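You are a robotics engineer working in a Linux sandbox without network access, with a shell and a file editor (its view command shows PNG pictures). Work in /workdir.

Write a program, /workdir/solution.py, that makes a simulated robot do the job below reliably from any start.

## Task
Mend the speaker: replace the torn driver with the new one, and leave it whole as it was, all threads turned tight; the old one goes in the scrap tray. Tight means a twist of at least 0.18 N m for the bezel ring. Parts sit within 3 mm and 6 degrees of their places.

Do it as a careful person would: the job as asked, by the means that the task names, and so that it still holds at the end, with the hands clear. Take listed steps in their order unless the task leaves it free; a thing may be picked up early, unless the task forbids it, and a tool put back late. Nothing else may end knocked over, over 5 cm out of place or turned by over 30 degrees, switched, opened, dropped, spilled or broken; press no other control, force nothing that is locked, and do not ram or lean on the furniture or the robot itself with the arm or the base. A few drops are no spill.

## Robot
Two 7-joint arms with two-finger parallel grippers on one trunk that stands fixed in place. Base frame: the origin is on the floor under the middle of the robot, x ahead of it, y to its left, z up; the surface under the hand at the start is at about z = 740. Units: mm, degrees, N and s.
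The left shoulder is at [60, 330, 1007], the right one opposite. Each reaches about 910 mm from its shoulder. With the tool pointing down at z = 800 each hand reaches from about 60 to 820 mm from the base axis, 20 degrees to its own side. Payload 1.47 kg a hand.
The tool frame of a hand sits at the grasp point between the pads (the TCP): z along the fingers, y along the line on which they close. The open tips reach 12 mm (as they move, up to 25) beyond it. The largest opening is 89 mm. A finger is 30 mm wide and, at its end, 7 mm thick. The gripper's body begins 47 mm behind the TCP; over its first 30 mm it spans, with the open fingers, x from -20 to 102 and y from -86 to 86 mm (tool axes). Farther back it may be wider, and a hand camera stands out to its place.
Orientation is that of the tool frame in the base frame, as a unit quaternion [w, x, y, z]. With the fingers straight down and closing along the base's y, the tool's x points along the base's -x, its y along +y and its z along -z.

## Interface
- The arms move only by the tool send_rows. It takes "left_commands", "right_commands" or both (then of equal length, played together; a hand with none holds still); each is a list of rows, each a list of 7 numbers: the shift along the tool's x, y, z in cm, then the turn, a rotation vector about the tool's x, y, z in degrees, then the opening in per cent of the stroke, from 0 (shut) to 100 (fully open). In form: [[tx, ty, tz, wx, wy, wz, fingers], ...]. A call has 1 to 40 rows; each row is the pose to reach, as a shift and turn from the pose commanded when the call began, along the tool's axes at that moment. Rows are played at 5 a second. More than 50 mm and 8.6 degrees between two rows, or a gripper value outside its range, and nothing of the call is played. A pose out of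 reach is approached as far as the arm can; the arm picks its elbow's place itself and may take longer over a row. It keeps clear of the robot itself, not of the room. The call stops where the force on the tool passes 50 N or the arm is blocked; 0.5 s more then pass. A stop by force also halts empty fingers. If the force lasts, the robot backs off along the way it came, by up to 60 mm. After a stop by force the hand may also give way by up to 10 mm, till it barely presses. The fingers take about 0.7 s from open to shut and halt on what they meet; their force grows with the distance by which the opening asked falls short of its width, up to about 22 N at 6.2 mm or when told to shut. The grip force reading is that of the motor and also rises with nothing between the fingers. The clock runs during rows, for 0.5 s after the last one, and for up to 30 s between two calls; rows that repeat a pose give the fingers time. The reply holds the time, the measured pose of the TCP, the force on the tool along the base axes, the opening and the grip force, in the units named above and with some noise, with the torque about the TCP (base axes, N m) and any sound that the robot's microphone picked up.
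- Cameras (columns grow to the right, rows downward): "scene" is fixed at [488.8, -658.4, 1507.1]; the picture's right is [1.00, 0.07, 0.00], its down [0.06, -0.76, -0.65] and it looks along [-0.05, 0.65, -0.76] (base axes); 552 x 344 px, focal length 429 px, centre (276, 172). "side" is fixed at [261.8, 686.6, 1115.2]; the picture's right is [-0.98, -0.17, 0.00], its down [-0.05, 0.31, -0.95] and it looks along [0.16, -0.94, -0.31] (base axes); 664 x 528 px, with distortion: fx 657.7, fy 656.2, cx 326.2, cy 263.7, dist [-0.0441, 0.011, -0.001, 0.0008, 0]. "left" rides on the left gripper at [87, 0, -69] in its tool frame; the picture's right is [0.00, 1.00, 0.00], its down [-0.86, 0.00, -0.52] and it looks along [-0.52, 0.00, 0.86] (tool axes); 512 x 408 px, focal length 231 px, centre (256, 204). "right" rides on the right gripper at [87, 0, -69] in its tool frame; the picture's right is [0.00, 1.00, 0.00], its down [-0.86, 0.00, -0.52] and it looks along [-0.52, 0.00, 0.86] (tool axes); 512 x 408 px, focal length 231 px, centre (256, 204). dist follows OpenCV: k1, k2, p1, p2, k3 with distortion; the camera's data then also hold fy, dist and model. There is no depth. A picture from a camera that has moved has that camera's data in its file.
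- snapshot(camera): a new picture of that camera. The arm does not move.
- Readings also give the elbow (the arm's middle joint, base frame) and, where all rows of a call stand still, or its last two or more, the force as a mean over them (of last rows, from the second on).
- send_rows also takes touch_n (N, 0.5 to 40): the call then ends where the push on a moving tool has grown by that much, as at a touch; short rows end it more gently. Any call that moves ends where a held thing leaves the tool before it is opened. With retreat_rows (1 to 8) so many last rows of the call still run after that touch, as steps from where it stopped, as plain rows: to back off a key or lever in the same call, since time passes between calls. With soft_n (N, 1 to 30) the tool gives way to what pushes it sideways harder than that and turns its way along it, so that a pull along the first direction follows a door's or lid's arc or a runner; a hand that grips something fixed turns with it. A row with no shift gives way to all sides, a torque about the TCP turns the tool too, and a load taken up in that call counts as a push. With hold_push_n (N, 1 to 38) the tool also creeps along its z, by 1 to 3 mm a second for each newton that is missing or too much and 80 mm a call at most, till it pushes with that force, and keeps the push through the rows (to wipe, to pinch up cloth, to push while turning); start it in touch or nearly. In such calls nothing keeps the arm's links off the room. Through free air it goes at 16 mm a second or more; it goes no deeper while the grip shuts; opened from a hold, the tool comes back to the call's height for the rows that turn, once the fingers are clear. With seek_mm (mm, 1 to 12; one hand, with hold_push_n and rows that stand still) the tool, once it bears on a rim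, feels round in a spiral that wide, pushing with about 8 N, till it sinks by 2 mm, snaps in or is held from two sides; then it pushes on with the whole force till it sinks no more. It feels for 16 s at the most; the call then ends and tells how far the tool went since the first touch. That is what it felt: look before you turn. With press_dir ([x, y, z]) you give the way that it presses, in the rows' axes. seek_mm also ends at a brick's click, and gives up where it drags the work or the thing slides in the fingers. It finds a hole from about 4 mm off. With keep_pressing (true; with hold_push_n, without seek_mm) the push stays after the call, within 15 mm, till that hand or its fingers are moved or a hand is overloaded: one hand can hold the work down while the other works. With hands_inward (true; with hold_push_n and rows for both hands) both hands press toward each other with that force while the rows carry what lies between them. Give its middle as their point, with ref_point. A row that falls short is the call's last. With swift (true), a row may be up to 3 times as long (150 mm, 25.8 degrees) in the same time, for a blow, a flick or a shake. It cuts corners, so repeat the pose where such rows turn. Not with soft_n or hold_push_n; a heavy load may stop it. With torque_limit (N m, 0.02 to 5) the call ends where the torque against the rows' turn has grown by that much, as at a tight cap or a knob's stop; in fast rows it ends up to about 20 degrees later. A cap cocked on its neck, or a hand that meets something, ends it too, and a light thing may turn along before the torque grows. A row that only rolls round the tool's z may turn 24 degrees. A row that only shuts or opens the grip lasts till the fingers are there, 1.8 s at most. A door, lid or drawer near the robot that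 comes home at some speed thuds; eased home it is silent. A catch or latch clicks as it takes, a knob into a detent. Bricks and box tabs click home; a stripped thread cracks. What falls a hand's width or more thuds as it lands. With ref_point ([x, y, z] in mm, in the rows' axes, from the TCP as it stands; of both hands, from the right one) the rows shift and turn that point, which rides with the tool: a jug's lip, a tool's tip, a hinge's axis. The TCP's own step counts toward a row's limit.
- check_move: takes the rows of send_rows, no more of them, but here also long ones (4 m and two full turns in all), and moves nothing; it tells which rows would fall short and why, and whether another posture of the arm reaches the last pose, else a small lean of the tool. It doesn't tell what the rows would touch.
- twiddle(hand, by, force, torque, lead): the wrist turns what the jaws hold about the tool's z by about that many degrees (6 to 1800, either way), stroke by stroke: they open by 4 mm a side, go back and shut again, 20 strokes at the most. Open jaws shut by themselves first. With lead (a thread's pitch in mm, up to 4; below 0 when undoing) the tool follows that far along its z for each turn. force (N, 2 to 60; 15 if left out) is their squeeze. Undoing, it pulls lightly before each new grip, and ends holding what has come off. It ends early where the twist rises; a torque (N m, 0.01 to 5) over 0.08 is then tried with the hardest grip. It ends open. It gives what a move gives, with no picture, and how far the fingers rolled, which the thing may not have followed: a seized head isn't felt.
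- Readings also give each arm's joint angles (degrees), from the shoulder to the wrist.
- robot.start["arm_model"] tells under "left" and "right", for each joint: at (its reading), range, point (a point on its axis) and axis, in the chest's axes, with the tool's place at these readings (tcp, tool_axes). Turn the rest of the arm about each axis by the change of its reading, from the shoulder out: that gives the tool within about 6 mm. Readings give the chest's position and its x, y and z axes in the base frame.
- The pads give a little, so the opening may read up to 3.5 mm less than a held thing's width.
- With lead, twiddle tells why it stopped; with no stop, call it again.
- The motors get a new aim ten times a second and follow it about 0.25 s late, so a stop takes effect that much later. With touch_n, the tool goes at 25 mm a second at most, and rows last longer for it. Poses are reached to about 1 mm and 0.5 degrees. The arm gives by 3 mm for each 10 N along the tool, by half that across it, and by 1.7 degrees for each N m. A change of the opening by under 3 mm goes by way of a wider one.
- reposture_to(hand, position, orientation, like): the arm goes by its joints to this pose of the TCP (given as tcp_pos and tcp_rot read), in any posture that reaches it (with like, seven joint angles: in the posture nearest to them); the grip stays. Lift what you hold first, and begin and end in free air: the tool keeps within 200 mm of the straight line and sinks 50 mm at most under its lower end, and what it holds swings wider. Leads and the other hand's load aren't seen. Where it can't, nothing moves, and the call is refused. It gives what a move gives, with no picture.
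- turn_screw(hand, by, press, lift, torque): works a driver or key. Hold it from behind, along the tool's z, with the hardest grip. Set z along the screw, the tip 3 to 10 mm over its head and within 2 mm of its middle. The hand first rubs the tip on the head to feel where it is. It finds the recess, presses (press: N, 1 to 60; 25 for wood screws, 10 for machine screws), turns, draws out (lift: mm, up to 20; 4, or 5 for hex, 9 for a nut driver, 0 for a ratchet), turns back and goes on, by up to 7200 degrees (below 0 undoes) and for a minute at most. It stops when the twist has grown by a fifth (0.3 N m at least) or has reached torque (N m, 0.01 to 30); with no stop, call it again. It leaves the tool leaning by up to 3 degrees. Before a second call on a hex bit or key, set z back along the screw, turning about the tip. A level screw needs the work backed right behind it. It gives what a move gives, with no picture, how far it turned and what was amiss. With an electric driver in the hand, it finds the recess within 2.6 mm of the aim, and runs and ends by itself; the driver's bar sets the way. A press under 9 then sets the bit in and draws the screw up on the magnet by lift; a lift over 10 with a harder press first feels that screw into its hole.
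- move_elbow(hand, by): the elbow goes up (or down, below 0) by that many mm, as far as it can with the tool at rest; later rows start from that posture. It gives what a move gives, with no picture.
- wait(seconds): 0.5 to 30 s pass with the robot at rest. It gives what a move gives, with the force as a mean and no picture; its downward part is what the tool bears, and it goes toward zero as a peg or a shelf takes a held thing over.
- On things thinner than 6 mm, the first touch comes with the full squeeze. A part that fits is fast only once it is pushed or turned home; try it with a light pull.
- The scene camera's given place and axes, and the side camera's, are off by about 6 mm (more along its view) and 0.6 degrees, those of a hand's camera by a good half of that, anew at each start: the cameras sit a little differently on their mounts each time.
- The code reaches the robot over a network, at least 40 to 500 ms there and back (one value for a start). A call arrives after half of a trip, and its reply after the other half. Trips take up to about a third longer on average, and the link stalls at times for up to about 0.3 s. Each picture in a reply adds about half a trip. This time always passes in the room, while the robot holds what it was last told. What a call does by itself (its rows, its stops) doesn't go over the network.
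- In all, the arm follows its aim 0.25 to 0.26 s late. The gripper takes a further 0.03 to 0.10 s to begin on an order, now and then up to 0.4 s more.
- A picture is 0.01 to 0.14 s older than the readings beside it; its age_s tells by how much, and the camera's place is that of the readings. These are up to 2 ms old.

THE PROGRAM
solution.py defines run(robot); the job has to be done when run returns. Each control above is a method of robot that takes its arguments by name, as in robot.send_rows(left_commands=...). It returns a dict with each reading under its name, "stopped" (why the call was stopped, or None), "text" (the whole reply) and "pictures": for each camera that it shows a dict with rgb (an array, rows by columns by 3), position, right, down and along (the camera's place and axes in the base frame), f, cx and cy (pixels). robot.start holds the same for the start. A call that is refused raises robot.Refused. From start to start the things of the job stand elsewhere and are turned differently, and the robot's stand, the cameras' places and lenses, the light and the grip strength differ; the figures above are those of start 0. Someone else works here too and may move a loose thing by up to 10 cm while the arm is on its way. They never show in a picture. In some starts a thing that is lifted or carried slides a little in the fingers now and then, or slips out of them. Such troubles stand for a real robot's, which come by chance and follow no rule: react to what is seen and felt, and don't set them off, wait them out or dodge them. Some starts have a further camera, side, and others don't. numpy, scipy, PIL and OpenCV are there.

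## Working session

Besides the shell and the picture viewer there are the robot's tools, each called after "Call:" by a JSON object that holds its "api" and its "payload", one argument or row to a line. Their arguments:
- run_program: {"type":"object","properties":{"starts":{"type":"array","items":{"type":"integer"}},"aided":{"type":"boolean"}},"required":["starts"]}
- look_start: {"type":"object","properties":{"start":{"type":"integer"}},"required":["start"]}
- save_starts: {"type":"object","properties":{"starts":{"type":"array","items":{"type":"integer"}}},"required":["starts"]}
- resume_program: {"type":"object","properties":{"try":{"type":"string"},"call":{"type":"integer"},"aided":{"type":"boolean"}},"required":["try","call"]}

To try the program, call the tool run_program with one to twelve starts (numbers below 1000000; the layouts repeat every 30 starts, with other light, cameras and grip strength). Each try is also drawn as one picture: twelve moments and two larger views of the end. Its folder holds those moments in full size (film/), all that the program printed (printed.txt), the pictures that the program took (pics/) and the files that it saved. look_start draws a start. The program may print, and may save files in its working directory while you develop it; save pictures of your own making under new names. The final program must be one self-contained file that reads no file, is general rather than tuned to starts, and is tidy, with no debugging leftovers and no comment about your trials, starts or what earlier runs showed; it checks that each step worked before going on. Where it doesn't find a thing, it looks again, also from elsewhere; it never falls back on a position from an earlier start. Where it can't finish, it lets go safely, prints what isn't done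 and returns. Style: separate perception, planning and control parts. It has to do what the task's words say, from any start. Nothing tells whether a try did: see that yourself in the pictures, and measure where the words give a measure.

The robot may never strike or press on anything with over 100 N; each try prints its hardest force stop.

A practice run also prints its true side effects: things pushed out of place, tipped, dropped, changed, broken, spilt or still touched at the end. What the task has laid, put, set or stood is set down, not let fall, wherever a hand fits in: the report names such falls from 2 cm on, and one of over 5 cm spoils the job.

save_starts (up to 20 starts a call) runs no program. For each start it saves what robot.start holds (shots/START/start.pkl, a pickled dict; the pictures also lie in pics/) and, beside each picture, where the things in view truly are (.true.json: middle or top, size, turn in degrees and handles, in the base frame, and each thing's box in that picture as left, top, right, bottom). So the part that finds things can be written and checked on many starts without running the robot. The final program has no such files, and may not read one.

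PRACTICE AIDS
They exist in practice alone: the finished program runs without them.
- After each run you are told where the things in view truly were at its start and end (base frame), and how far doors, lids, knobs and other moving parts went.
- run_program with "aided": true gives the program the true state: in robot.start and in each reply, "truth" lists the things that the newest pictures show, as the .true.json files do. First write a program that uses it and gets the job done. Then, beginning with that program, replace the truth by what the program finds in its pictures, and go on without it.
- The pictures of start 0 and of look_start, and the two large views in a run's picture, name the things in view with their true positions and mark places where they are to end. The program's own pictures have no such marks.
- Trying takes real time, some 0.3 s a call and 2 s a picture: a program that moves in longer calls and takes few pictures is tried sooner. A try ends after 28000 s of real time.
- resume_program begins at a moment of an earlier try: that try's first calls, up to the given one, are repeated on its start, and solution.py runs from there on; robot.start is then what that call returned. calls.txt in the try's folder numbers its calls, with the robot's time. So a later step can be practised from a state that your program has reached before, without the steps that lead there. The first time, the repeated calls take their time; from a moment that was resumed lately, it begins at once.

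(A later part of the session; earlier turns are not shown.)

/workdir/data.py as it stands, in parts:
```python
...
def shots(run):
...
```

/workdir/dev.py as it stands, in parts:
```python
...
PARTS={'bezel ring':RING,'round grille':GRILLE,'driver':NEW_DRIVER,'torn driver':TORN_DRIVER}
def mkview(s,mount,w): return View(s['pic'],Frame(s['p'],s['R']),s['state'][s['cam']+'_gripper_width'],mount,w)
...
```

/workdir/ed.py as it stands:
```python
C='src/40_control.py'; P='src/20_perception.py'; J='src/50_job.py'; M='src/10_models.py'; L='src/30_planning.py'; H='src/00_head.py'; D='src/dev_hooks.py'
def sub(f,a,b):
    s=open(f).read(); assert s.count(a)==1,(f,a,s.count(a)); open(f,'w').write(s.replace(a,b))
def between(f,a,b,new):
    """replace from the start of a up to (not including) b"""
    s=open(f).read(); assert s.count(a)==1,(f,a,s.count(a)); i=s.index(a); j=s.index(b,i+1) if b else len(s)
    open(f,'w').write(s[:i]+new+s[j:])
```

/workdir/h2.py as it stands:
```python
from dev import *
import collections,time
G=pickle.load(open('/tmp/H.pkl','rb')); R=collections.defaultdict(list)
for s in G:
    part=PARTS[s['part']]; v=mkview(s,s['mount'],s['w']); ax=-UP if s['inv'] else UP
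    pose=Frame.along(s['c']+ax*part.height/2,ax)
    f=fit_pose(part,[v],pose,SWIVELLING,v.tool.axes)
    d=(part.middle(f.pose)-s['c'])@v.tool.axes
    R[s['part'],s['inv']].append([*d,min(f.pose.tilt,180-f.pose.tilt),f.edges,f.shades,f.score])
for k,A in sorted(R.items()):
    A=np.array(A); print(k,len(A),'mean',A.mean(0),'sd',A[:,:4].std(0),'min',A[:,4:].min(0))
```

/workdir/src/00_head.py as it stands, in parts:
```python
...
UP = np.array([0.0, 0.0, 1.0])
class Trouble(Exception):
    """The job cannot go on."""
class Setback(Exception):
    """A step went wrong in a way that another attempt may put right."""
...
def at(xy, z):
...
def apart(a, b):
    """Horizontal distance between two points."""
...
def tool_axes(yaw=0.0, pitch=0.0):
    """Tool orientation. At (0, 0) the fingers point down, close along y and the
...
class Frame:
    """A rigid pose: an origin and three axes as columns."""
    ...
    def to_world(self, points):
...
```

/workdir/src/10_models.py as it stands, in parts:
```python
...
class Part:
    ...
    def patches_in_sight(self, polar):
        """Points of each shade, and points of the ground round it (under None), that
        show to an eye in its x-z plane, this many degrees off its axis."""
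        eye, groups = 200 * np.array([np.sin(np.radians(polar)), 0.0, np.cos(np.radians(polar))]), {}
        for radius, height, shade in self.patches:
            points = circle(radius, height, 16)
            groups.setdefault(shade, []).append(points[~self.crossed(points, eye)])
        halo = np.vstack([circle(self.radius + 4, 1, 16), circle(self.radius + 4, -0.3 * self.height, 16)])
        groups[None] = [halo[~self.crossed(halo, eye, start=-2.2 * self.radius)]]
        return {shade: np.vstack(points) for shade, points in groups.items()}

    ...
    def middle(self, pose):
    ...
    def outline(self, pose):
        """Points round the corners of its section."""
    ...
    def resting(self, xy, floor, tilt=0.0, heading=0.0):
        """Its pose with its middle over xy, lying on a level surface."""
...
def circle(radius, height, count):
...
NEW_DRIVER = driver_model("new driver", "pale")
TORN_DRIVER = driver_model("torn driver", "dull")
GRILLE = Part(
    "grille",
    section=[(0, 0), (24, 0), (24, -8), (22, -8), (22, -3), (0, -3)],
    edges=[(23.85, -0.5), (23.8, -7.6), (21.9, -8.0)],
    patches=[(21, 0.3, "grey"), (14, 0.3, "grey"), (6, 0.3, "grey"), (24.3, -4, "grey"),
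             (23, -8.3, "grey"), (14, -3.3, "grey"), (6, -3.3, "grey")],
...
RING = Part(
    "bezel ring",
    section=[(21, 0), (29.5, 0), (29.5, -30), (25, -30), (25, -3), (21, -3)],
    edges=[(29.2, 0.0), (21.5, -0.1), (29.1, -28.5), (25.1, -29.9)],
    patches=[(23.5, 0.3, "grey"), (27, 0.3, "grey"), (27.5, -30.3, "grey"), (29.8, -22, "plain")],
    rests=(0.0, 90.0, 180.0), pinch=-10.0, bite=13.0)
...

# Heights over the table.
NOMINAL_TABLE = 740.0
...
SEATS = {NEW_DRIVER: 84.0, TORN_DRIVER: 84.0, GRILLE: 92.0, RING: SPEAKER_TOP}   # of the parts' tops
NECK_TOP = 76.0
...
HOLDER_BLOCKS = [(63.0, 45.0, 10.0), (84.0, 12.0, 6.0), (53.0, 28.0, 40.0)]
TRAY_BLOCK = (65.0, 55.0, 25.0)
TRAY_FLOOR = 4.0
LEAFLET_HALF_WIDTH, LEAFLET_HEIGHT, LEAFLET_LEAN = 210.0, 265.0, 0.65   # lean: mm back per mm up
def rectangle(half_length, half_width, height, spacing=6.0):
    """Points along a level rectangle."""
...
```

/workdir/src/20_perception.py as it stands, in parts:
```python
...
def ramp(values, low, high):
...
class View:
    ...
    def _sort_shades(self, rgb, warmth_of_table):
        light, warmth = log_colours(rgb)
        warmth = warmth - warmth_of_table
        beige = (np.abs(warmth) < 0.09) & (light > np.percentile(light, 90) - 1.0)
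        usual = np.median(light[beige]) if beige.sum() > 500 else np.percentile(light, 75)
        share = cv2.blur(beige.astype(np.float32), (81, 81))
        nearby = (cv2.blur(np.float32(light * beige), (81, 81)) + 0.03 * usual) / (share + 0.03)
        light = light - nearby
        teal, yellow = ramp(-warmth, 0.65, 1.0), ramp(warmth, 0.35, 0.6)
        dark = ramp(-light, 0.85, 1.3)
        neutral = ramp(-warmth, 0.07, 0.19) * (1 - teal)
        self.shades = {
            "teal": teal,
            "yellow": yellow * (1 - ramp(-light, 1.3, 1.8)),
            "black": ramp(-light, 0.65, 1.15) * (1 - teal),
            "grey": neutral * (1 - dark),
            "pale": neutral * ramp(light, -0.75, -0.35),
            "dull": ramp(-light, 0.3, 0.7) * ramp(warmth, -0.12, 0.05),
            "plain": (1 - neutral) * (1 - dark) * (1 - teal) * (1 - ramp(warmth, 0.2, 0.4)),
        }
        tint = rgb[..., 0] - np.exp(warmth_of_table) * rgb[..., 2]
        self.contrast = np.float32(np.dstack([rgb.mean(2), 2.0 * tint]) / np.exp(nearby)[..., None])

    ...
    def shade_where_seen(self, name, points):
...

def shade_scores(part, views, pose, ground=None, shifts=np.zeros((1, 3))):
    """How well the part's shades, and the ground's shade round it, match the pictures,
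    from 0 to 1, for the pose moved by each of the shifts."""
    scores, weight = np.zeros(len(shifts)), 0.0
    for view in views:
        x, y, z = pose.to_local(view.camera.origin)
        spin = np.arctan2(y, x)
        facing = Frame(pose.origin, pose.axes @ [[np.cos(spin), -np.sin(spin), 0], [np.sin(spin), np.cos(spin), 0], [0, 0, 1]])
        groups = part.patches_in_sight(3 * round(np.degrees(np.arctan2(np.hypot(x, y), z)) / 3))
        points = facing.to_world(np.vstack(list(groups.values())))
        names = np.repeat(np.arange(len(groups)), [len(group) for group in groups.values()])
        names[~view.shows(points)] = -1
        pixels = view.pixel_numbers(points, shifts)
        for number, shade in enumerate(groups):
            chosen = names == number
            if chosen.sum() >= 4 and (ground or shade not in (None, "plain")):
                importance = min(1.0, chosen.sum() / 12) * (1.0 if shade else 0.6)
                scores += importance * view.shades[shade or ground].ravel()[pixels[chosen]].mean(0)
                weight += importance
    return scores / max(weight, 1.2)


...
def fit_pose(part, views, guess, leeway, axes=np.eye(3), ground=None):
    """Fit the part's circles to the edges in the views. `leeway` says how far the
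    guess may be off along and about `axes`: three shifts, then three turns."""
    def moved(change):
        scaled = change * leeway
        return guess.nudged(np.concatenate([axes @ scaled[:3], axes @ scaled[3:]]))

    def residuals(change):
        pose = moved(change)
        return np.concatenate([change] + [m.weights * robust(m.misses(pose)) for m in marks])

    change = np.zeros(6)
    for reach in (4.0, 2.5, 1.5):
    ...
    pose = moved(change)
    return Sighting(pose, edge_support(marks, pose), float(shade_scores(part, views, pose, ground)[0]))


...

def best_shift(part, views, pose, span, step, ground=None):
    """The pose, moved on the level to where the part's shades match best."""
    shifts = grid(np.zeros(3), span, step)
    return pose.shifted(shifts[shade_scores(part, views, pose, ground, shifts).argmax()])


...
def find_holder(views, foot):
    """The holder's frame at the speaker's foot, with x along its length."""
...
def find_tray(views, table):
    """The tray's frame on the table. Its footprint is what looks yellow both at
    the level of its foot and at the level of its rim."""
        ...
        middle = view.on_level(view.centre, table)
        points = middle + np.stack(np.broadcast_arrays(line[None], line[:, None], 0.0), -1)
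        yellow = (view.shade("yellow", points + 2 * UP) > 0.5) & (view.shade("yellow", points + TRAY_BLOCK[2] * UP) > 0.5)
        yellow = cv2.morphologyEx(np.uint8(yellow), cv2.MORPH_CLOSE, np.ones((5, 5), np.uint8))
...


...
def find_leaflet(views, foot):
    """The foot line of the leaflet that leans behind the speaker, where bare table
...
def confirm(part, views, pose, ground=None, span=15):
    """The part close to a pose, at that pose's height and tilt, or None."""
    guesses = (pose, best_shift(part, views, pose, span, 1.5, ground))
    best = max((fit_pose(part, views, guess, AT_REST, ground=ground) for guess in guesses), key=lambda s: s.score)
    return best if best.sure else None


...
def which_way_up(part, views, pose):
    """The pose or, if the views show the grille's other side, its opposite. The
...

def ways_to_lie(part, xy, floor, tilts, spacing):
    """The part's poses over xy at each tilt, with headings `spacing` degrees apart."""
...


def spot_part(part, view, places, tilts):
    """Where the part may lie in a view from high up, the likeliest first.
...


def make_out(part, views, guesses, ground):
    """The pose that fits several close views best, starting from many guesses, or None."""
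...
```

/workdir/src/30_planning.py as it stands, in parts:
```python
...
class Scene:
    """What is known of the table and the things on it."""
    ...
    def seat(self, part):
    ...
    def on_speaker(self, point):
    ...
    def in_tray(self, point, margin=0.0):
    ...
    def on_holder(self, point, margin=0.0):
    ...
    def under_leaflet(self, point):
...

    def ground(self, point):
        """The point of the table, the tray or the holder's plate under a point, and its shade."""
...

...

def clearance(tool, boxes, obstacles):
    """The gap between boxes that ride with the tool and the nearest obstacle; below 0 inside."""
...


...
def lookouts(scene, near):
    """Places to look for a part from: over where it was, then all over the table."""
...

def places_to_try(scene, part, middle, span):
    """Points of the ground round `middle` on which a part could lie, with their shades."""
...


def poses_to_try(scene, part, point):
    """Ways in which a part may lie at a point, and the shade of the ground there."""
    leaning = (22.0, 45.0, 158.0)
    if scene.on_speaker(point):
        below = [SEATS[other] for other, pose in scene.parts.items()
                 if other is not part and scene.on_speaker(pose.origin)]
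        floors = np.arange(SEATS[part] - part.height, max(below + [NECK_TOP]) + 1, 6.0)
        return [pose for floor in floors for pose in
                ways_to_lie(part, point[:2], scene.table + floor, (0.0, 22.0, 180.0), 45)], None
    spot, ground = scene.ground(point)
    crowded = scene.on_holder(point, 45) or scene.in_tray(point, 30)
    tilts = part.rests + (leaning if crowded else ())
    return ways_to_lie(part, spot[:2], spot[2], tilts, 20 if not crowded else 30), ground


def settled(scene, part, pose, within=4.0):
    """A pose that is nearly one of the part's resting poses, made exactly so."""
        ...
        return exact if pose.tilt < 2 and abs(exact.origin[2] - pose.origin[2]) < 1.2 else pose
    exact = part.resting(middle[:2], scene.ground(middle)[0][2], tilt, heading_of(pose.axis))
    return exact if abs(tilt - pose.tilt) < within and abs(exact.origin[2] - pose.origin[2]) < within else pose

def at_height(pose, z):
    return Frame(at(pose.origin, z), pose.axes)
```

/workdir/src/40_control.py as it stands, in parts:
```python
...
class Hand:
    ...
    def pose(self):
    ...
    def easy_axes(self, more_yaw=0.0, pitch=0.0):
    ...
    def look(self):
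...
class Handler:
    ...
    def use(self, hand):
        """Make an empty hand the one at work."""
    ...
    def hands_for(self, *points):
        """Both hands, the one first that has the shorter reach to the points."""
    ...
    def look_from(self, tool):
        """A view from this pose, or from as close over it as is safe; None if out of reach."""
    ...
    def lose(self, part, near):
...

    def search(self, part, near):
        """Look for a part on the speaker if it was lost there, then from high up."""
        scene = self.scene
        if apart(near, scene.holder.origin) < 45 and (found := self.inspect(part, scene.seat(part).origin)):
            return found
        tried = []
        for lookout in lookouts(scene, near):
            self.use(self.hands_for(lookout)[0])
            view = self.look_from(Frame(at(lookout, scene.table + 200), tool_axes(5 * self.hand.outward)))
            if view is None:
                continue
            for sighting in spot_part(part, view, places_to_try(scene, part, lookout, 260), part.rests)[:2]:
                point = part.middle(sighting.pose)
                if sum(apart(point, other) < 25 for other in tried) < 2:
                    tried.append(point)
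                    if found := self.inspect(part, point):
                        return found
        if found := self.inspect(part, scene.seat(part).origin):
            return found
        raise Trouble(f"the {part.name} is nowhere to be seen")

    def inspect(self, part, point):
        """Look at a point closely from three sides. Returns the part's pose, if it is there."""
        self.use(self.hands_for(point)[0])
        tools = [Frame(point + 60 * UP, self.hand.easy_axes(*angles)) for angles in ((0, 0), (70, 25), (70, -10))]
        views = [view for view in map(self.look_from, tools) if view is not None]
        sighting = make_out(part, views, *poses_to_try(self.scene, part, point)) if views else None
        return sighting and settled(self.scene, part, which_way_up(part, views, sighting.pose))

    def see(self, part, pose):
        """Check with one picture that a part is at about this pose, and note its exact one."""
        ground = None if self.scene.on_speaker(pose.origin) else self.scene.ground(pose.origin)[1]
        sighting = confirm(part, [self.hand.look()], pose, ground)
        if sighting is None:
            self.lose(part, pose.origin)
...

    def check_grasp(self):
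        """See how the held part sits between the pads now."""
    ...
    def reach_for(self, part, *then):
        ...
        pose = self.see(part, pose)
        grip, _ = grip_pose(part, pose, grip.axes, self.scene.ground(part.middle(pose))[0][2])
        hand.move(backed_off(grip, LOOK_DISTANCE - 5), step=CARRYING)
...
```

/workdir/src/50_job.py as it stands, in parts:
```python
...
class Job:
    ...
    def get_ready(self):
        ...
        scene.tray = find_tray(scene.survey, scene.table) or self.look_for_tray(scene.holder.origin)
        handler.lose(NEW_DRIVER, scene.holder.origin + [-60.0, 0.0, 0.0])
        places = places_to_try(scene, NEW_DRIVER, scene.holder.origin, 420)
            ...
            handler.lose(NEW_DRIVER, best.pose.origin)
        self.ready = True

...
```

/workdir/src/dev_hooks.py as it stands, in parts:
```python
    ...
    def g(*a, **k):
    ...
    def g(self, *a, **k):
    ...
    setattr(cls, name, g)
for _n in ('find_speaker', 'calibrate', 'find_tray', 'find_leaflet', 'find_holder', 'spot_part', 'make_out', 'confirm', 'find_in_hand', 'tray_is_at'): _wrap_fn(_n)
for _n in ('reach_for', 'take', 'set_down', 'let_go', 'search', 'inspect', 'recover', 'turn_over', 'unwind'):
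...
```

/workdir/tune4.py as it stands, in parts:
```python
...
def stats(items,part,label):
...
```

View /workdir/view/b.png

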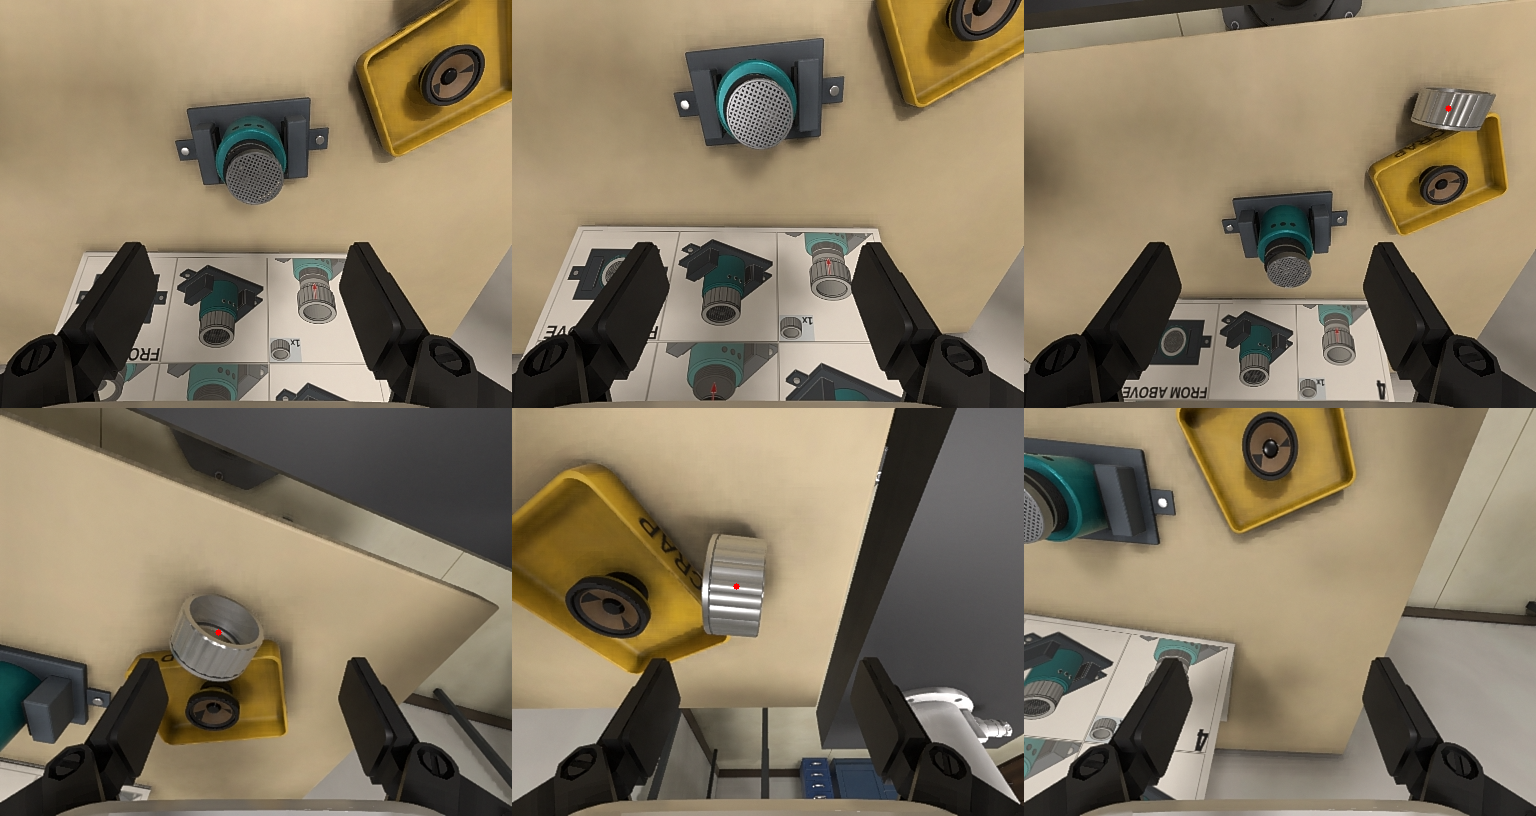

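View /workdir/view/a.png

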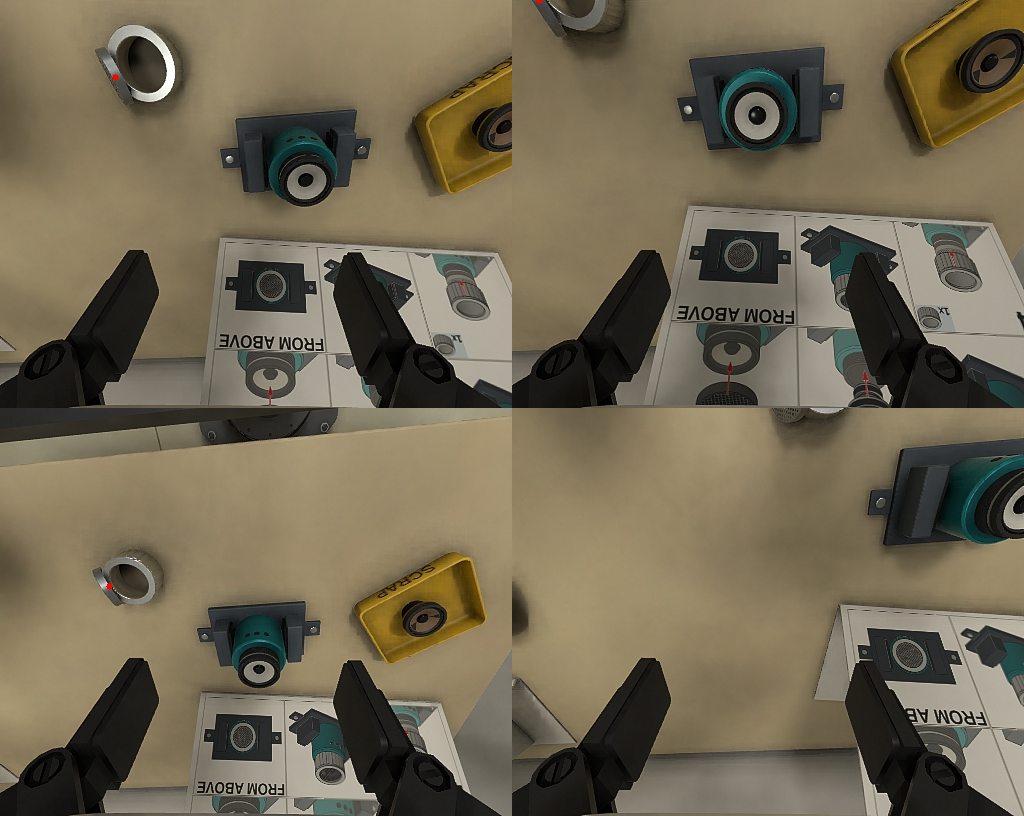

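```bash
cd /workdir && for s in 22; do echo "=== $s"; grep -v CHECK runs/018_start$s/log.txt | sed -n '/FORCED DROP torn/,$p' | sed -E 's/S\(F\(//g; s/ +/ /g' | cut -c1-200 | head -64; done; grep -B3 -A2 "fell short" runs/018_start24/log.txt | cut -c1-200
```

```text
=== 22
[156 326s] FORCED DROP torn driver [496.6 103.8 847.5]
[156 326s] !! set_down Setback('forced drop of the torn driver')
[156 326s] recover
[159 333s] search torn driver [496.6 103.8 847.5]
[163 335s] spot_part [[ 411.8 -124.5 765.3] t67.2 h-58) e0.71 s0.50) [598.4 173. 765.2] t66.5 h55) e0.51 s0.48) [543.8 34.3 775.3] t67.0 h-1) e0.40 s0.57)] torn driver mid [ 405. -113.6 759.8] TRUE [5
[163 335s] inspect torn driver [ 405. -113.6 759.8]
[179 361s] make_out [ 409.7 -109.3 740.8] t177.7 h110) e0.71 s0.57) torn driver mid [ 409.9 -109.8 754.8] TRUE [591.0, 156.0, 760.0] t67 2.6s
[179 361s] scrap
[179 361s] look_for_tray [486.5 188.9 740.4]
[185 373s] find_tray F([485.2 190.8 740.4] t0.0 h0) 0.0s
[185 373s] reach_for torn driver [485.2 190.8 740.4]
[189 378s] confirm [ 409.3 -109.4 740.6] t179.7 h83) e0.70 s0.56) torn driver mid [ 409.3 -109.5 754.6] 0.1s
[191 382s] take torn driver
[192 383s] !! take Setback('the fingers missed the torn driver')
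[192 383s] recover
[195 390s] search torn driver [ 409.3 -109.4 740.6]
[201 401s] spot_part [[336.6 -96.6 740.5] t179.7 h-32) e0.91 s0.62) [ 401.4 -203.5 740.6] t179.7 h-131) e0.62 s0.60) [566.2 19.8 765.3] t67.0 h89) e0.50 s0.58)] torn driver mid [336.6 -96.6 754.5] TRU
[201 401s] inspect torn driver [336.6 -96.6 754.5]
[215 418s] make_out [335.4 -97.7 741.5] t178.6 h105) e0.74 s0.57) torn driver mid [335.5 -98.1 755.5] 2.4s
[215 418s] scrap
[215 418s] look_for_tray [485.2 190.8 740.4]
[221 429s] find_tray F([485.4 190.7 740.4] t0.0 h0) 0.0s
[221 429s] reach_for torn driver [485.4 190.7 740.4]
[225 435s] confirm None torn driver 0.1s
[225 435s] !! reach_for Setback('the torn driver is not where it was')
[225 435s] recover
[228 441s] search torn driver [335.5 -98.1 740.4]
[234 452s] spot_part [[337.1 -97. 740.4] t179.8 h-90) e0.92 s0.62) [ 411. -209.2 765.4] t67.3 h-11) e0.50 s0.67) [574.2 24.5 765.3] t67.0 h-56) e0.46 s0.66)] torn driver mid [337.1 -96.9 754.4] TRUE [
[234 452s] inspect torn driver [337.1 -96.9 754.4]
[248 471s] make_out [335.7 -98. 741.3] t175.0 h-60) e0.66 s0.60) torn driver mid [335.1 -96.9 755.2] 2.1s
[248 471s] scrap
[248 471s] look_for_tray [485.4 190.7 740.4]
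[254 481s] find_tray F([485.1 190.6 740.4] t0.0 h0) 0.0s
[254 481s] reach_for torn driver [485.1 190.6 740.4]
[258 489s] confirm [335.4 -98.9 741.3] t174.7 h-63) e0.72 s0.64) torn driver mid [334.8 -97.8 755.3] 0.1s
[260 492s] take torn driver
[262 494s] find_in_hand None torn driver 1.0s
[262 494s] confirm None torn driver 0.1s
[262 494s] !! take Setback('the torn driver does not sit in the fingers as it should')
[262 494s] recover
[265 501s] search torn driver [335.4 -98.9 741.3]
[271 512s] spot_part [[338.2 -96.8 740.4] t179.8 h120) e0.89 s0.61) [ 408.7 -219.4 765.3] t66.9 h-85) e0.60 s0.56) [196.4 -66. 765.3] t67.1 h-180) e0.62 s0.46)] torn driver mid [338.2 -96.8 754.4] TRU
[271 512s] inspect torn driver [338.2 -96.8 754.4]
[285 531s] make_out [336.9 -97.6 741.1] t175.0 h-25) e0.74 s0.59) torn driver mid [335.8 -97.1 755.1] 2.5s
[285 531s] scrap
[285 531s] look_for_tray [485.1 190.6 740.4]
[291 542s] find_tray F([485.1 190.6 740.4] t0.0 h0) 0.0s
[291 542s] reach_for torn driver [485.1 190.6 740.4]
[295 548s] confirm None torn driver TRUE [591.0, 156.0, 760.0] t67 0.1s
[295 548s] !! reach_for Setback('the torn driver is not where it was')
[295 548s] recover
[298 555s] search torn driver [336.9 -97.6 741.1]
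[304 565s] spot_part [[337.9 -96.4 740.3] t179.8 h-44) e0.83 s0.61) [ 412.2 -201.6 765.2] t66.7 h-30) e0.63 s0.57) [480.3 46.6 765.2] t67.0 h94) e0.46 s0.65)] torn driver mid [337.9 -96.3 754.3] TRUE 
[304 565s] inspect torn driver [337.9 -96.3 754.3]
[318 584s] make_out [336.7 -97.6 741.4] t173.2 h-49) e0.74 s0.60) torn driver mid [335.6 -96.3 755.3] TRUE [591.0, 156.0, 760.0] t67 2.4s
[318 584s] scrap
[318 584s] look_for_tray [485.1 190.6 740.4]
[324 595s] find_tray F([485.1 191. 740.4] t0.0 h0) 0.0s
[324 595s] reach_for torn driver [485.1 191. 740.4]
[328 602s] confirm [337.2 -98.7 741. ] t173.4 h-59) e0.72 s0.64) torn driver mid [336.4 -97.3 754.9] 0.1s
[330 606s] take torn driver
[332 608s] find_in_hand [335.6 -96.4 734.3] t173.0 h-40) e0.69 s0.48) torn driver mid [334.3 -95.4 748.2] 0.8s
[332 608s] confirm None torn driver 0.1s
[332 608s] set_down [485.1 191. 744.4] fn
[91 249s] set_down [289.8 290.2 740.2]
[95 257s]     find_in_hand S(F([290.9 291.5 784.8] t1.2 h115) e0.88 s0.69) grille mid [290.9 291.4 780.8] TRUE [290.0, 291.0, 781.0] t0 0.7s
[95 257s]     check_grasp -> True grasp [-0.4  0.1 17.7] sw 0.2 w 48.0
[96 259s]   !! lower Setback('the left arm fell short')
[96 259s] recover
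[98 262s]     find_in_hand S(F([291.  291.3 782.2] t1.3 h118) e0.91 s0.69) grille mid [291.1 291.3 778.2] TRUE [291.0, 291.0, 779.0] t0 0.7s
```

```bash
cd /workdir && for s in 25; do echo "=== $s"; cat runs/018_start$s/log.txt | sed -n '/FORCED DROP/,$p' | sed -E 's/S\(F\(//g; s/ +/ /g' | grep -E "FORCED|!!|make_out|STOP|set_down|reach_for|CHECK|recover" | cut -c1-170 | head -50; done; grep -A8 "FORCED DROP gr" runs/018_start23/log.txt | cut -c1-150
```

```text
=== 25
[71 222s] FORCED DROP bezel ring [ 565.5 -192.1 875.3]
[71 222s] !! set_down Setback('forced drop of the bezel ring')
[71 222s] recover
[89 247s] make_out None bezel ring TRUE [774.0, -252.0, 770.0] t90 2.7s
[100 264s] make_out [ 606.1 -109.2 760.4] t87.1 h-180) e0.62 s0.64) bezel ring mid [ 621.1 -109.1 759.7] TRUE [774.0, -252.0, 770.0] t90 3.0s
[100 264s] reach_for grille
[107 278s] set_down [ 579.9 -329.8 740.7]
[120 300s] reach_for torn driver [494.1 86.7 740.7]
[127 310s] set_down [494.1 86.7 744.7] fn
[130 317s] FORCED DROP torn driver [531.1 -25.3 874.3]
[130 317s] !! set_down Setback('forced drop of the torn driver')
[130 317s] recover
[151 348s] make_out [612.2 -0.8 768.4] t66.5 h-22) e0.79 s0.63) torn driver mid [600.3 4.1 762.8] TRUE [600.0, 4.0, 760.0] t67 2.8s
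[155 356s] reach_for torn driver [489.9 92.2 740.7]
[164 372s] set_down [ 439.9 -389.8 740.7]
[180 405s] reach_for torn driver [489.2 91.1 740.7]
[187 416s] !! reach_for Setback('the torn driver is not where it was')
[187 416s] recover
[208 447s] make_out [ 385. -421.6 768.8] t0.8 h152) e0.93 s0.77) torn driver mid [ 385.2 -421.7 754.8] TRUE [385.0, -422.0, 754.0] t0 2.6s
[214 460s] reach_for torn driver [489.4 91. 740.7]
[224 476s] set_down [489.4 91. 744.7] fn
[228 488s] STOP send_rows stopped in row 27 (right hand): the held thing left the tool; the commanded pose is now the measured one [453.5, -66.4, 823.1]
[228 488s] !! set_down Setback('the torn driver slipped out of the fingers')
[228 488s] recover
[249 519s] make_out [ 449.9 -125.1 768.8] t0.8 h156) e0.92 s0.81) torn driver mid [ 450.1 -125.2 754.8] TRUE [450.0, -125.0, 754.0] t0 2.9s
[254 529s] reach_for torn driver [489.8 91.9 740.7]
[262 541s] set_down [489.8 91.9 744.7] fn
[272 558s] reach_for new driver [ 559.9 -109.8 740.7]
[293 592s] reach_for grille [ 559.9 -109.8 740.7]
[321 640s] reach_for bezel ring [ 559.9 -109.8 740.7]
[322 640s] CHECK right (row 5: the arm is stretched; short by 7.0 mm and 4.0 degrees; no clear posture reaches th
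[324 648s] !! reach_for Setback('the right arm fell short')
[324 648s] recover
[327 653s] !! recover Setback('the right arm fell short')
[327 653s] recover
[330 658s] !! recover Setback('the right arm fell short')
[330 658s] recover
[333 663s] !! recover Setback('the right arm fell short')
[333 663s] recover
[336 668s] !! recover Setback('the right arm fell short')
[336 668s] recover
[339 674s] !! recover Setback('the right arm fell short')
[339 674s] recover
[342 679s] !! recover Setback('the right arm fell short')
[342 679s] recover
[345 684s] !! recover Setback('the right arm fell short')
[345 684s] recover
[348 689s] !! recover Setback('the right arm fell short')
[348 689s] recover
[351 694s] !! recover Setback('the right arm fell short')
[114 267s] FORCED DROP grille [ 350.7 -159.6  863.7]
[114 267s]   !! set_down Setback('forced drop of the grille')
[114 267s] recover
[117 274s] search grille [ 350.7 -159.6  863.8]
[121 276s]     spot_part [S(F([ 367.  -313.7  748.4] t0.2 h-147) e0.67 s0.73) S(F([ 439.1 -164.3  748.5] t0.1 h-135) e0.46 s0.57) S(F([ 385.7 -160.   
[121 276s] inspect grille [ 367.  -313.7  744.4]
[136 294s]     make_out None grille TRUE [-104.0, -442.0, 4.0] t180 0.4s
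[136 294s] inspect grille [ 439.2 -164.3  744.5]
[151 311s]     make_out None grille TRUE [-104.0, -442.0, 4.0] t180 2.6s
```

```bash
cd /workdir && cp -r src /tmp/src_before_strays && python3 - <<'E'
from ed import *
# --- perception
sub(P,'''        neutral = ramp(-warmth, 0.07, 0.19) * (1 - teal)
''','''        neutral = ramp(-warmth, 0.07, 0.19) * (1 - teal)
        warm = ramp(warmth, 0.2, 0.4)
''')
sub(P,'''            "plain": (1 - neutral) * (1 - dark) * (1 - teal) * (1 - ramp(warmth, 0.2, 0.4)),
''','''            "plain": (1 - neutral) * (1 - dark) * (1 - teal) * (1 - warm),
            "ground": (1 - neutral) * (1 - dark * (1 - warm)) * (1 - teal),     # the table or the tray
''')
between(P,'def spot_part','def make_out','''def find_strays(views, middle, known):
    """Points round `middle`, at its height, where the views show something of a part's
    size that is neither the ground nor a known thing (each given as a cloud of points)."""
    cell = 4.0
    points = level_sheet(middle, np.arange(-480, 480, cell))
    for_it, against_it = np.zeros((2, *points.shape[:2]))
    for view in views:
        eye, hidden = view.camera.origin, np.zeros(points.shape[:2], np.uint8)
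        for cloud in known:
            shadow = eye + (cloud - eye) * (eye[2] - middle[2]) / np.maximum(eye[2] - cloud[:, 2:], 30.0)
            corners = np.rint((np.vstack([cloud, shadow]) - points[0, 0])[:, :2] / cell).astype(np.int32)
            cv2.fillConvexPoly(hidden, cv2.convexHull(corners), 1)
        ground = view.shade_where_seen("ground", points)
        for_it += (ground < 0.5) & (cv2.dilate(hidden, np.ones((3, 3), np.uint8)) == 0)
        against_it += ground >= 0.5
    filled = ndimage.binary_fill_holes(ndimage.binary_closing(for_it > 2 * against_it))
    blobs = cv2.connectedComponentsWithStats(np.uint8(ndimage.binary_opening(filled, np.ones((3, 3)))))
    return [points[0, 0] + at(cell * centre, 0.0) for stats, centre in zip(*blobs[2:])
            if stats[cv2.CC_STAT_AREA] * cell ** 2 > 250 and max(stats[2:4]) * cell < 130]


''')
sub(P,'''def best_shift(''','''def level_sheet(middle, line):
    """A square of level points, by rows along y and columns along x."""
    return middle + np.stack(np.broadcast_arrays(line[None], line[:, None], 0.0), -1)


def best_shift(''')
sub(P,"points = middle + np.stack(np.broadcast_arrays(line[None], line[:, None], 0.0), -1)\n        yellow","points = level_sheet(middle, line)\n        yellow")
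sub(P,"def ways_to_lie(part, xy, floor, tilts, spacing):","def ways_to_lie(part, xy, floor, tilts, spacing):")
# --- planning
between(L,'    def ground(self, point):','def clearance','''    def floor(self, point):
        """The point of the table, the tray or the holder's plate under a point."""
        rise = TRAY_FLOOR if self.in_tray(point) else HOLDER_BLOCKS[0][2] if self.on_holder(point) else 0.0
        return at(point, self.table + rise)

    def in_the_open(self, point):
        """Whether the table or the tray shows round a part at this point."""
        return not self.on_holder(point, 15)

    def in_work_area(self, point):
        forward, sideways, _ = point - self.holder.origin
        return -230 < forward < 280 and abs(sideways) < 480 and not self.under_leaflet(point)

    def solids(self, without=None):
        """A cloud of points for each convex thing that stands on the table, but for one part."""
        fixed = [rectangle(*block) for block in HOLDER_BLOCKS]
        fixed += [np.vstack([circle(32, z, 30) for z in (48, 56, 63)]), circle(24, NECK_TOP, 24)]
        clouds = [self.holder.to_world(cloud) for cloud in fixed]
        clouds += [part.outline(pose) for part, pose in self.parts.items() if part is not without]
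        if self.leaflet is not None:
            along = np.arange(-LEAFLET_HALF_WIDTH - 15, LEAFLET_HALF_WIDTH + 16, 15)
            face = [(LEAFLET_LEAN * z, y, z) for z in np.arange(0, LEAFLET_HEIGHT + 10, 15) for y in along]
            clouds.append(self.leaflet.to_world(face))
        return clouds

    def obstacles(self, without=None):
        """Points on everything that a hand could run into, but for one part."""
        rim = [] if self.tray is None else [self.tray.to_world(rectangle(*TRAY_BLOCK))]
        return np.vstack(self.solids(without) + rim)

    def strays(self, views, near):
        """Where the views show things that aren't accounted for, the nearest first."""
        points = find_strays(views, self.holder.origin + 8 * UP, self.solids())
        return sorted(filter(self.in_work_area, points), key=lambda point: apart(point, near))


''')
between(L,'def places_to_try','def settled','''def poses_to_try(scene, part, point):
    """Ways in which a part may lie or lean at a point."""
    if scene.on_speaker(point):
        below = [SEATS[other] for other, pose in scene.parts.items()
                 if other is not part and scene.on_speaker(pose.origin)]
        floors = np.arange(SEATS[part] - part.height, max(below + [NECK_TOP]) + 1, 6.0)
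        return [pose for floor in floors for pose in
                ways_to_lie(part, point[:2], scene.table + floor, (0.0, 22.0, 180.0), 45)]
    floors = [scene.floor(point)[2]] + ([scene.table + HOLDER_BLOCKS[2][2]] if scene.on_holder(point, 10) else [])
    return [pose for floor in floors for pose in ways_to_lie(part, point[:2], floor, np.linspace(0, 180, 9), 24)]


''')
s=open(L).read()
s=s.replace('scene.ground(part.middle(pose))[0][2]','scene.floor(part.middle(pose))[2]').replace('scene.ground(middle)[0][2]','scene.floor(middle)[2]')
open(L,'w').write(s)
s=open(P).read()
s=s.replace('''def shade_scores(part, views, pose, ground=None, shifts=np.zeros((1, 3))):
    """How well the part's shades, and the ground's shade round it, match the pictures,
    from 0 to 1, for the pose moved by each of the shifts."""''','''def shade_scores(part, views, pose, in_the_open=False, shifts=np.zeros((1, 3))):
    """How well the part's shades and, in the open, the ground round it match the
    pictures, from 0 to 1, for the pose moved by each of the shifts."""''')
s=s.replace('(ground or shade not in (None, "plain"))','(in_the_open or shade != "ground")').replace('(1.0 if shade else 0.6)','(0.6 if shade == "ground" else 1.0)').replace('view.shades[shade or ground]','view.shades[shade]')
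s=s.replace('ground=None','in_the_open=False').replace('ground=ground','in_the_open=in_the_open').replace(', ground)',', in_the_open)').replace(', ground, shifts',', in_the_open, shifts').replace('guesses, ground):','guesses, in_the_open):')
open(P,'w').write(s)
sub(M,', (29.8, -22, "plain")]',']')
sub(M,'groups[None] = ','groups["ground"] = ')
sub(M,'''and points of the ground round it (under None), that
        show to an eye''','''and points of the ground round it, that
        show to an eye''')
sub(M,'# Heights over the table.','PARTS = (RING, GRILLE, NEW_DRIVER, TORN_DRIVER)\n\n# Heights over the table.')
E
grep -n "ground" src/[1-5]*.py | cut -c1-150; sed -i 's/^PARTS=/NAMED=/' dev.py; sed -i 's/PARTS/NAMED/g' h2.py h3.py tdata.py tune4.py
```

```text
src/10_models.py:43:        """Points of each shade, and points of the ground round it, that
src/10_models.py:50:        groups["ground"] = [halo[~self.crossed(halo, eye, start=-2.2 * self.radius)]]
src/20_perception.py:63:            "ground": (1 - neutral) * (1 - dark * (1 - warm)) * (1 - teal),     # the table or the tray
src/20_perception.py:116:    """How well the part's shades and, in the open, the ground round it match the
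src/20_perception.py:130:            if chosen.sum() >= 4 and (in_the_open or shade != "ground"):
src/20_perception.py:131:                importance = min(1.0, chosen.sum() / 12) * (0.6 if shade == "ground" else 1.0)
src/20_perception.py:426:    size that is neither the ground nor a known thing (each given as a cloud of points)."""
src/20_perception.py:436:        ground = view.shade_where_seen("ground", points)
src/20_perception.py:437:        for_it += (ground < 0.5) & (cv2.dilate(hidden, np.ones((3, 3), np.uint8)) == 0)
src/20_perception.py:438:        against_it += ground >= 0.5
src/40_control.py:289:        ground = None if self.scene.on_speaker(pose.origin) else self.scene.ground(pose.origin)[1]
src/40_control.py:290:        sighting = confirm(part, [self.hand.look()], pose, ground)
src/40_control.py:320:        grip, _ = grip_pose(part, pose, grip.axes, self.scene.ground(part.middle(pose))[0][2])
src/40_control.py:394:        """Rest the held part on level ground. Returns False if the place won't do."""
```

```bash
cd /workdir && python3 - <<'E'
from ed import *
between(C,'    def search(self','    def check_grasp','''    def search(self, part, near):
        """Look for a part on the speaker if it was lost there, then for strays from high up."""
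        scene, tried = self.scene, []
        if apart(near, scene.holder.origin) < 45 and (found := self.inspect(part, scene.seat(part).origin)):
            return found
        for lookout in lookouts(scene, near):
            self.use(self.hands_for(lookout)[0])
            view = self.look_from(Frame(at(lookout, scene.table + 200), tool_axes(5 * self.hand.outward)))
            for point in scene.strays([view], near)[:3] if view else []:
                if sum(apart(point, other) < 35 for other in tried) < 2:
                    tried.append(point)
                    if found := self.inspect(part, point):
                        return found
        if found := self.inspect(part, scene.seat(part).origin):
            return found
        raise Trouble(f"the {part.name} is nowhere to be seen")

    def inspect(self, part, point):
        """Look at a point closely from three sides. Returns the part's pose, if it is there."""
        self.use(self.hands_for(point)[0])
        tools = [Frame(point + 60 * UP, self.hand.easy_axes(*angles)) for angles in ((0, 0), (70, 25), (70, -10))]
        views = [view for view in map(self.look_from, tools) if view is not None]
        return identify(self.scene, part, views, point) if views else None

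    def see(self, part, pose):
        """Check with one picture that a part is at about this pose, and note its exact one."""
        sighting = confirm(part, [self.hand.look()], pose, self.scene.in_the_open(pose.origin))
        if sighting is None:
            self.lose(part, pose.origin)
            raise Setback(f"the {part.name} is not where it was")
        self.scene.parts[part] = sighting.pose
        return sighting.pose

''')
sub(C,'self.scene.ground(part.middle(pose))[0][2]','self.scene.floor(part.middle(pose))[2]')
sub(L,'''def at_height(''','''def identify(scene, part, views, point):
    """The part's pose near a point in close views; None if nothing there fits it, or
    if another part fits better."""
    if not scene.on_speaker(point):
        point = next((stray for stray in scene.strays(views, point) if apart(stray, point) < 60), point)

    def sighting_of(kind):
        return make_out(kind, views, poses_to_try(scene, kind, point), scene.in_the_open(point))

    sighting = sighting_of(part)
    if sighting is None:
        return None
    for other in PARTS if sighting.score < 1.65 and not scene.on_speaker(point) else ():
        rival = sighting_of(other) if other is not part else None
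        if rival and rival.score > sighting.score + 0.1 and apart(other.middle(rival.pose), part.middle(sighting.pose)) < 20:
            return None
    return settled(scene, part, which_way_up(part, views, sighting.pose))


def at_height(''')
between(J,'        handler.lose(NEW_DRIVER, scene.holder.origin + [-60','        self.ready = True','''        strays = scene.strays(scene.survey, scene.holder.origin)
        handler.lose(NEW_DRIVER, strays[0] if strays else scene.holder.origin + [-60.0, 0.0, 0.0])
        for point in strays:
            if sighting := confirm(NEW_DRIVER, scene.survey, NEW_DRIVER.resting(point[:2], scene.table), True, span=24):
                scene.parts[NEW_DRIVER] = sighting.pose
                break
''')
sub(D,"'spot_part', ","'find_strays', ")
E
cat > s1.py <<'E'
"""offline: strays in survey/search views and identify() on inspect triples"""
from dev import *
import sys,time
def scene_of(S):
    L=[s for s in S if s['cam']=='left'][:7]; R=[s for s in S if s['cam']=='right'][:7]
    sc=Scene(); sc.survey=[mkview(s,s['mount'],s['w']) for s in L[5:]+R[5:]]
    t=S[0]['truth']; c=at(t['bezel ring']['centre'],740)
    sc.holder=find_holder(sc.survey,c); sc.leaflet=find_leaflet(sc.survey,c); sc.tray=find_tray(sc.survey,740)
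    sc.parts={p:sc.seat(p) for p in (RING,GRILLE,TORN_DRIVER)}
    return sc
if __name__=='__main__':
  for r in sorted(sum((glob.glob('runs/%s*'%k) for k in sys.argv[1:]),[])):
    S=shots(r[5:])
    if len(S)<15: continue
    sc=scene_of(S); c=next(s['truth']['driver']['centre'] for s in S if 'driver' in s['truth']); t=time.process_time()
    P=sc.strays(sc.survey,sc.holder.origin); t=time.process_time()-t
    print(r[5:],[(p-c)[:2].round().tolist() for p in P],[(g.pose.origin-c-14*UP,round(g.score,2)) for p in P if (g:=confirm(NEW_DRIVER,sc.survey,NEW_DRIVER.resting(p[:2],740),True,24))],round(t,1),flush=True)
E
time python3 s1.py 012 017 018
```

```text
012_start0 [[7.0, -4.0]] [(array([ 0.16,  0.96, -0.71]), 1.88)] 0.5
012_start10 [[8.0, -7.0]] [(array([ 1.57, -1.07, -1.63]), 1.52)] 0.5
012_start11 [[9.0, -3.0]] [(array([ 0.12,  0.99, -0.05]), 1.85)] 0.4
012_start12 [[9.0, 1.0]] [(array([ 1.35, -0.42, -2.5 ]), 1.51)] 0.5
012_start2 [[2.0, -3.0]] [(array([-0.28,  0.83, -0.07]), 1.82)] 0.4
012_start4 [[8.0, -2.0]] [(array([ 1.28, -0.03, -1.82]), 1.79)] 0.4
012_start5 [[6.0, -6.0], [9.0, 758.0]] [(array([-0.41,  0.84, -0.3 ]), 1.72)] 0.4
012_start6 [[10.0, -11.0]] [(array([ 5.14, -4.51,  0.3 ]), 1.23)] 0.4
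012_start7 [[10.0, 2.0]] [(array([ 0.63,  1.61, -0.75]), 1.7)] 0.5
012_start8 [[9.0, -5.0], [-232.0, 538.0]] [(array([0.47, 0.93, 0.45]), 1.69)] 0.4
012_start9 [[8.0, 1.0], [-232.0, 553.0], [-34.0, 600.0]] [(array([0.74, 2.33, 0.31]), 1.56)] 0.4
017_start14 [[10.0, -1.0]] [(array([ 1.38,  1.47, -0.54]), 1.72)] 0.4
017_start15 [[4.0, -6.0], [-123.0, 658.0], [-67.0, 681.0], [-193.0, 661.0], [-4.0, 714.0]] [(array([-3.05,  0.85, -0.36]), 1.49)] 0.5
017_start16 [[10.0, -5.0], [-141.0, 528.0], [-44.0, 544.0], [-103.0, 542.0], [-42.0, 583.0]] [(array([0.94, 0.55, 0.11]), 1.71)] 0.6
017_start17 [[5.0, -3.0]] [(array([-0.98, -0.41,  2.89]), 1.72)] 0.5
017_start18 [[10.0, 3.0]] [(array([-0.05,  1.06,  0.07]), 1.84)] 0.5
017_start19 [[8.0, -6.0]] [(array([ 1.29,  0.59, -0.82]), 1.56)] 0.5
018_start20 [[8.0, -6.0]] [(array([-0.06,  0.83,  0.99]), 1.8)] 0.5
018_start21 [[8.0, -3.0]] [(array([ 1.03, -0.17,  0.2 ]), 1.75)] 0.4
018_start22 [[0.0, -2.0]] [(array([ 0.48,  1.73, -0.74]), 1.68)] 0.4
018_start23 [[4.0, -5.0]] [(array([ 0.27, -0.49,  0.06]), 1.83)] 0.5
018_start24 [[3.0, -2.0]] [(array([ 0.13,  1.43, -0.33]), 1.66)] 0.5
018_start25 [[5.0, -2.0], [83.0, 568.0]] [(array([0.7 , 0.12, 0.3 ]), 1.84)] 0.5
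real	2m24.094s
user	2m19.056s
sys	0m2.092s
```

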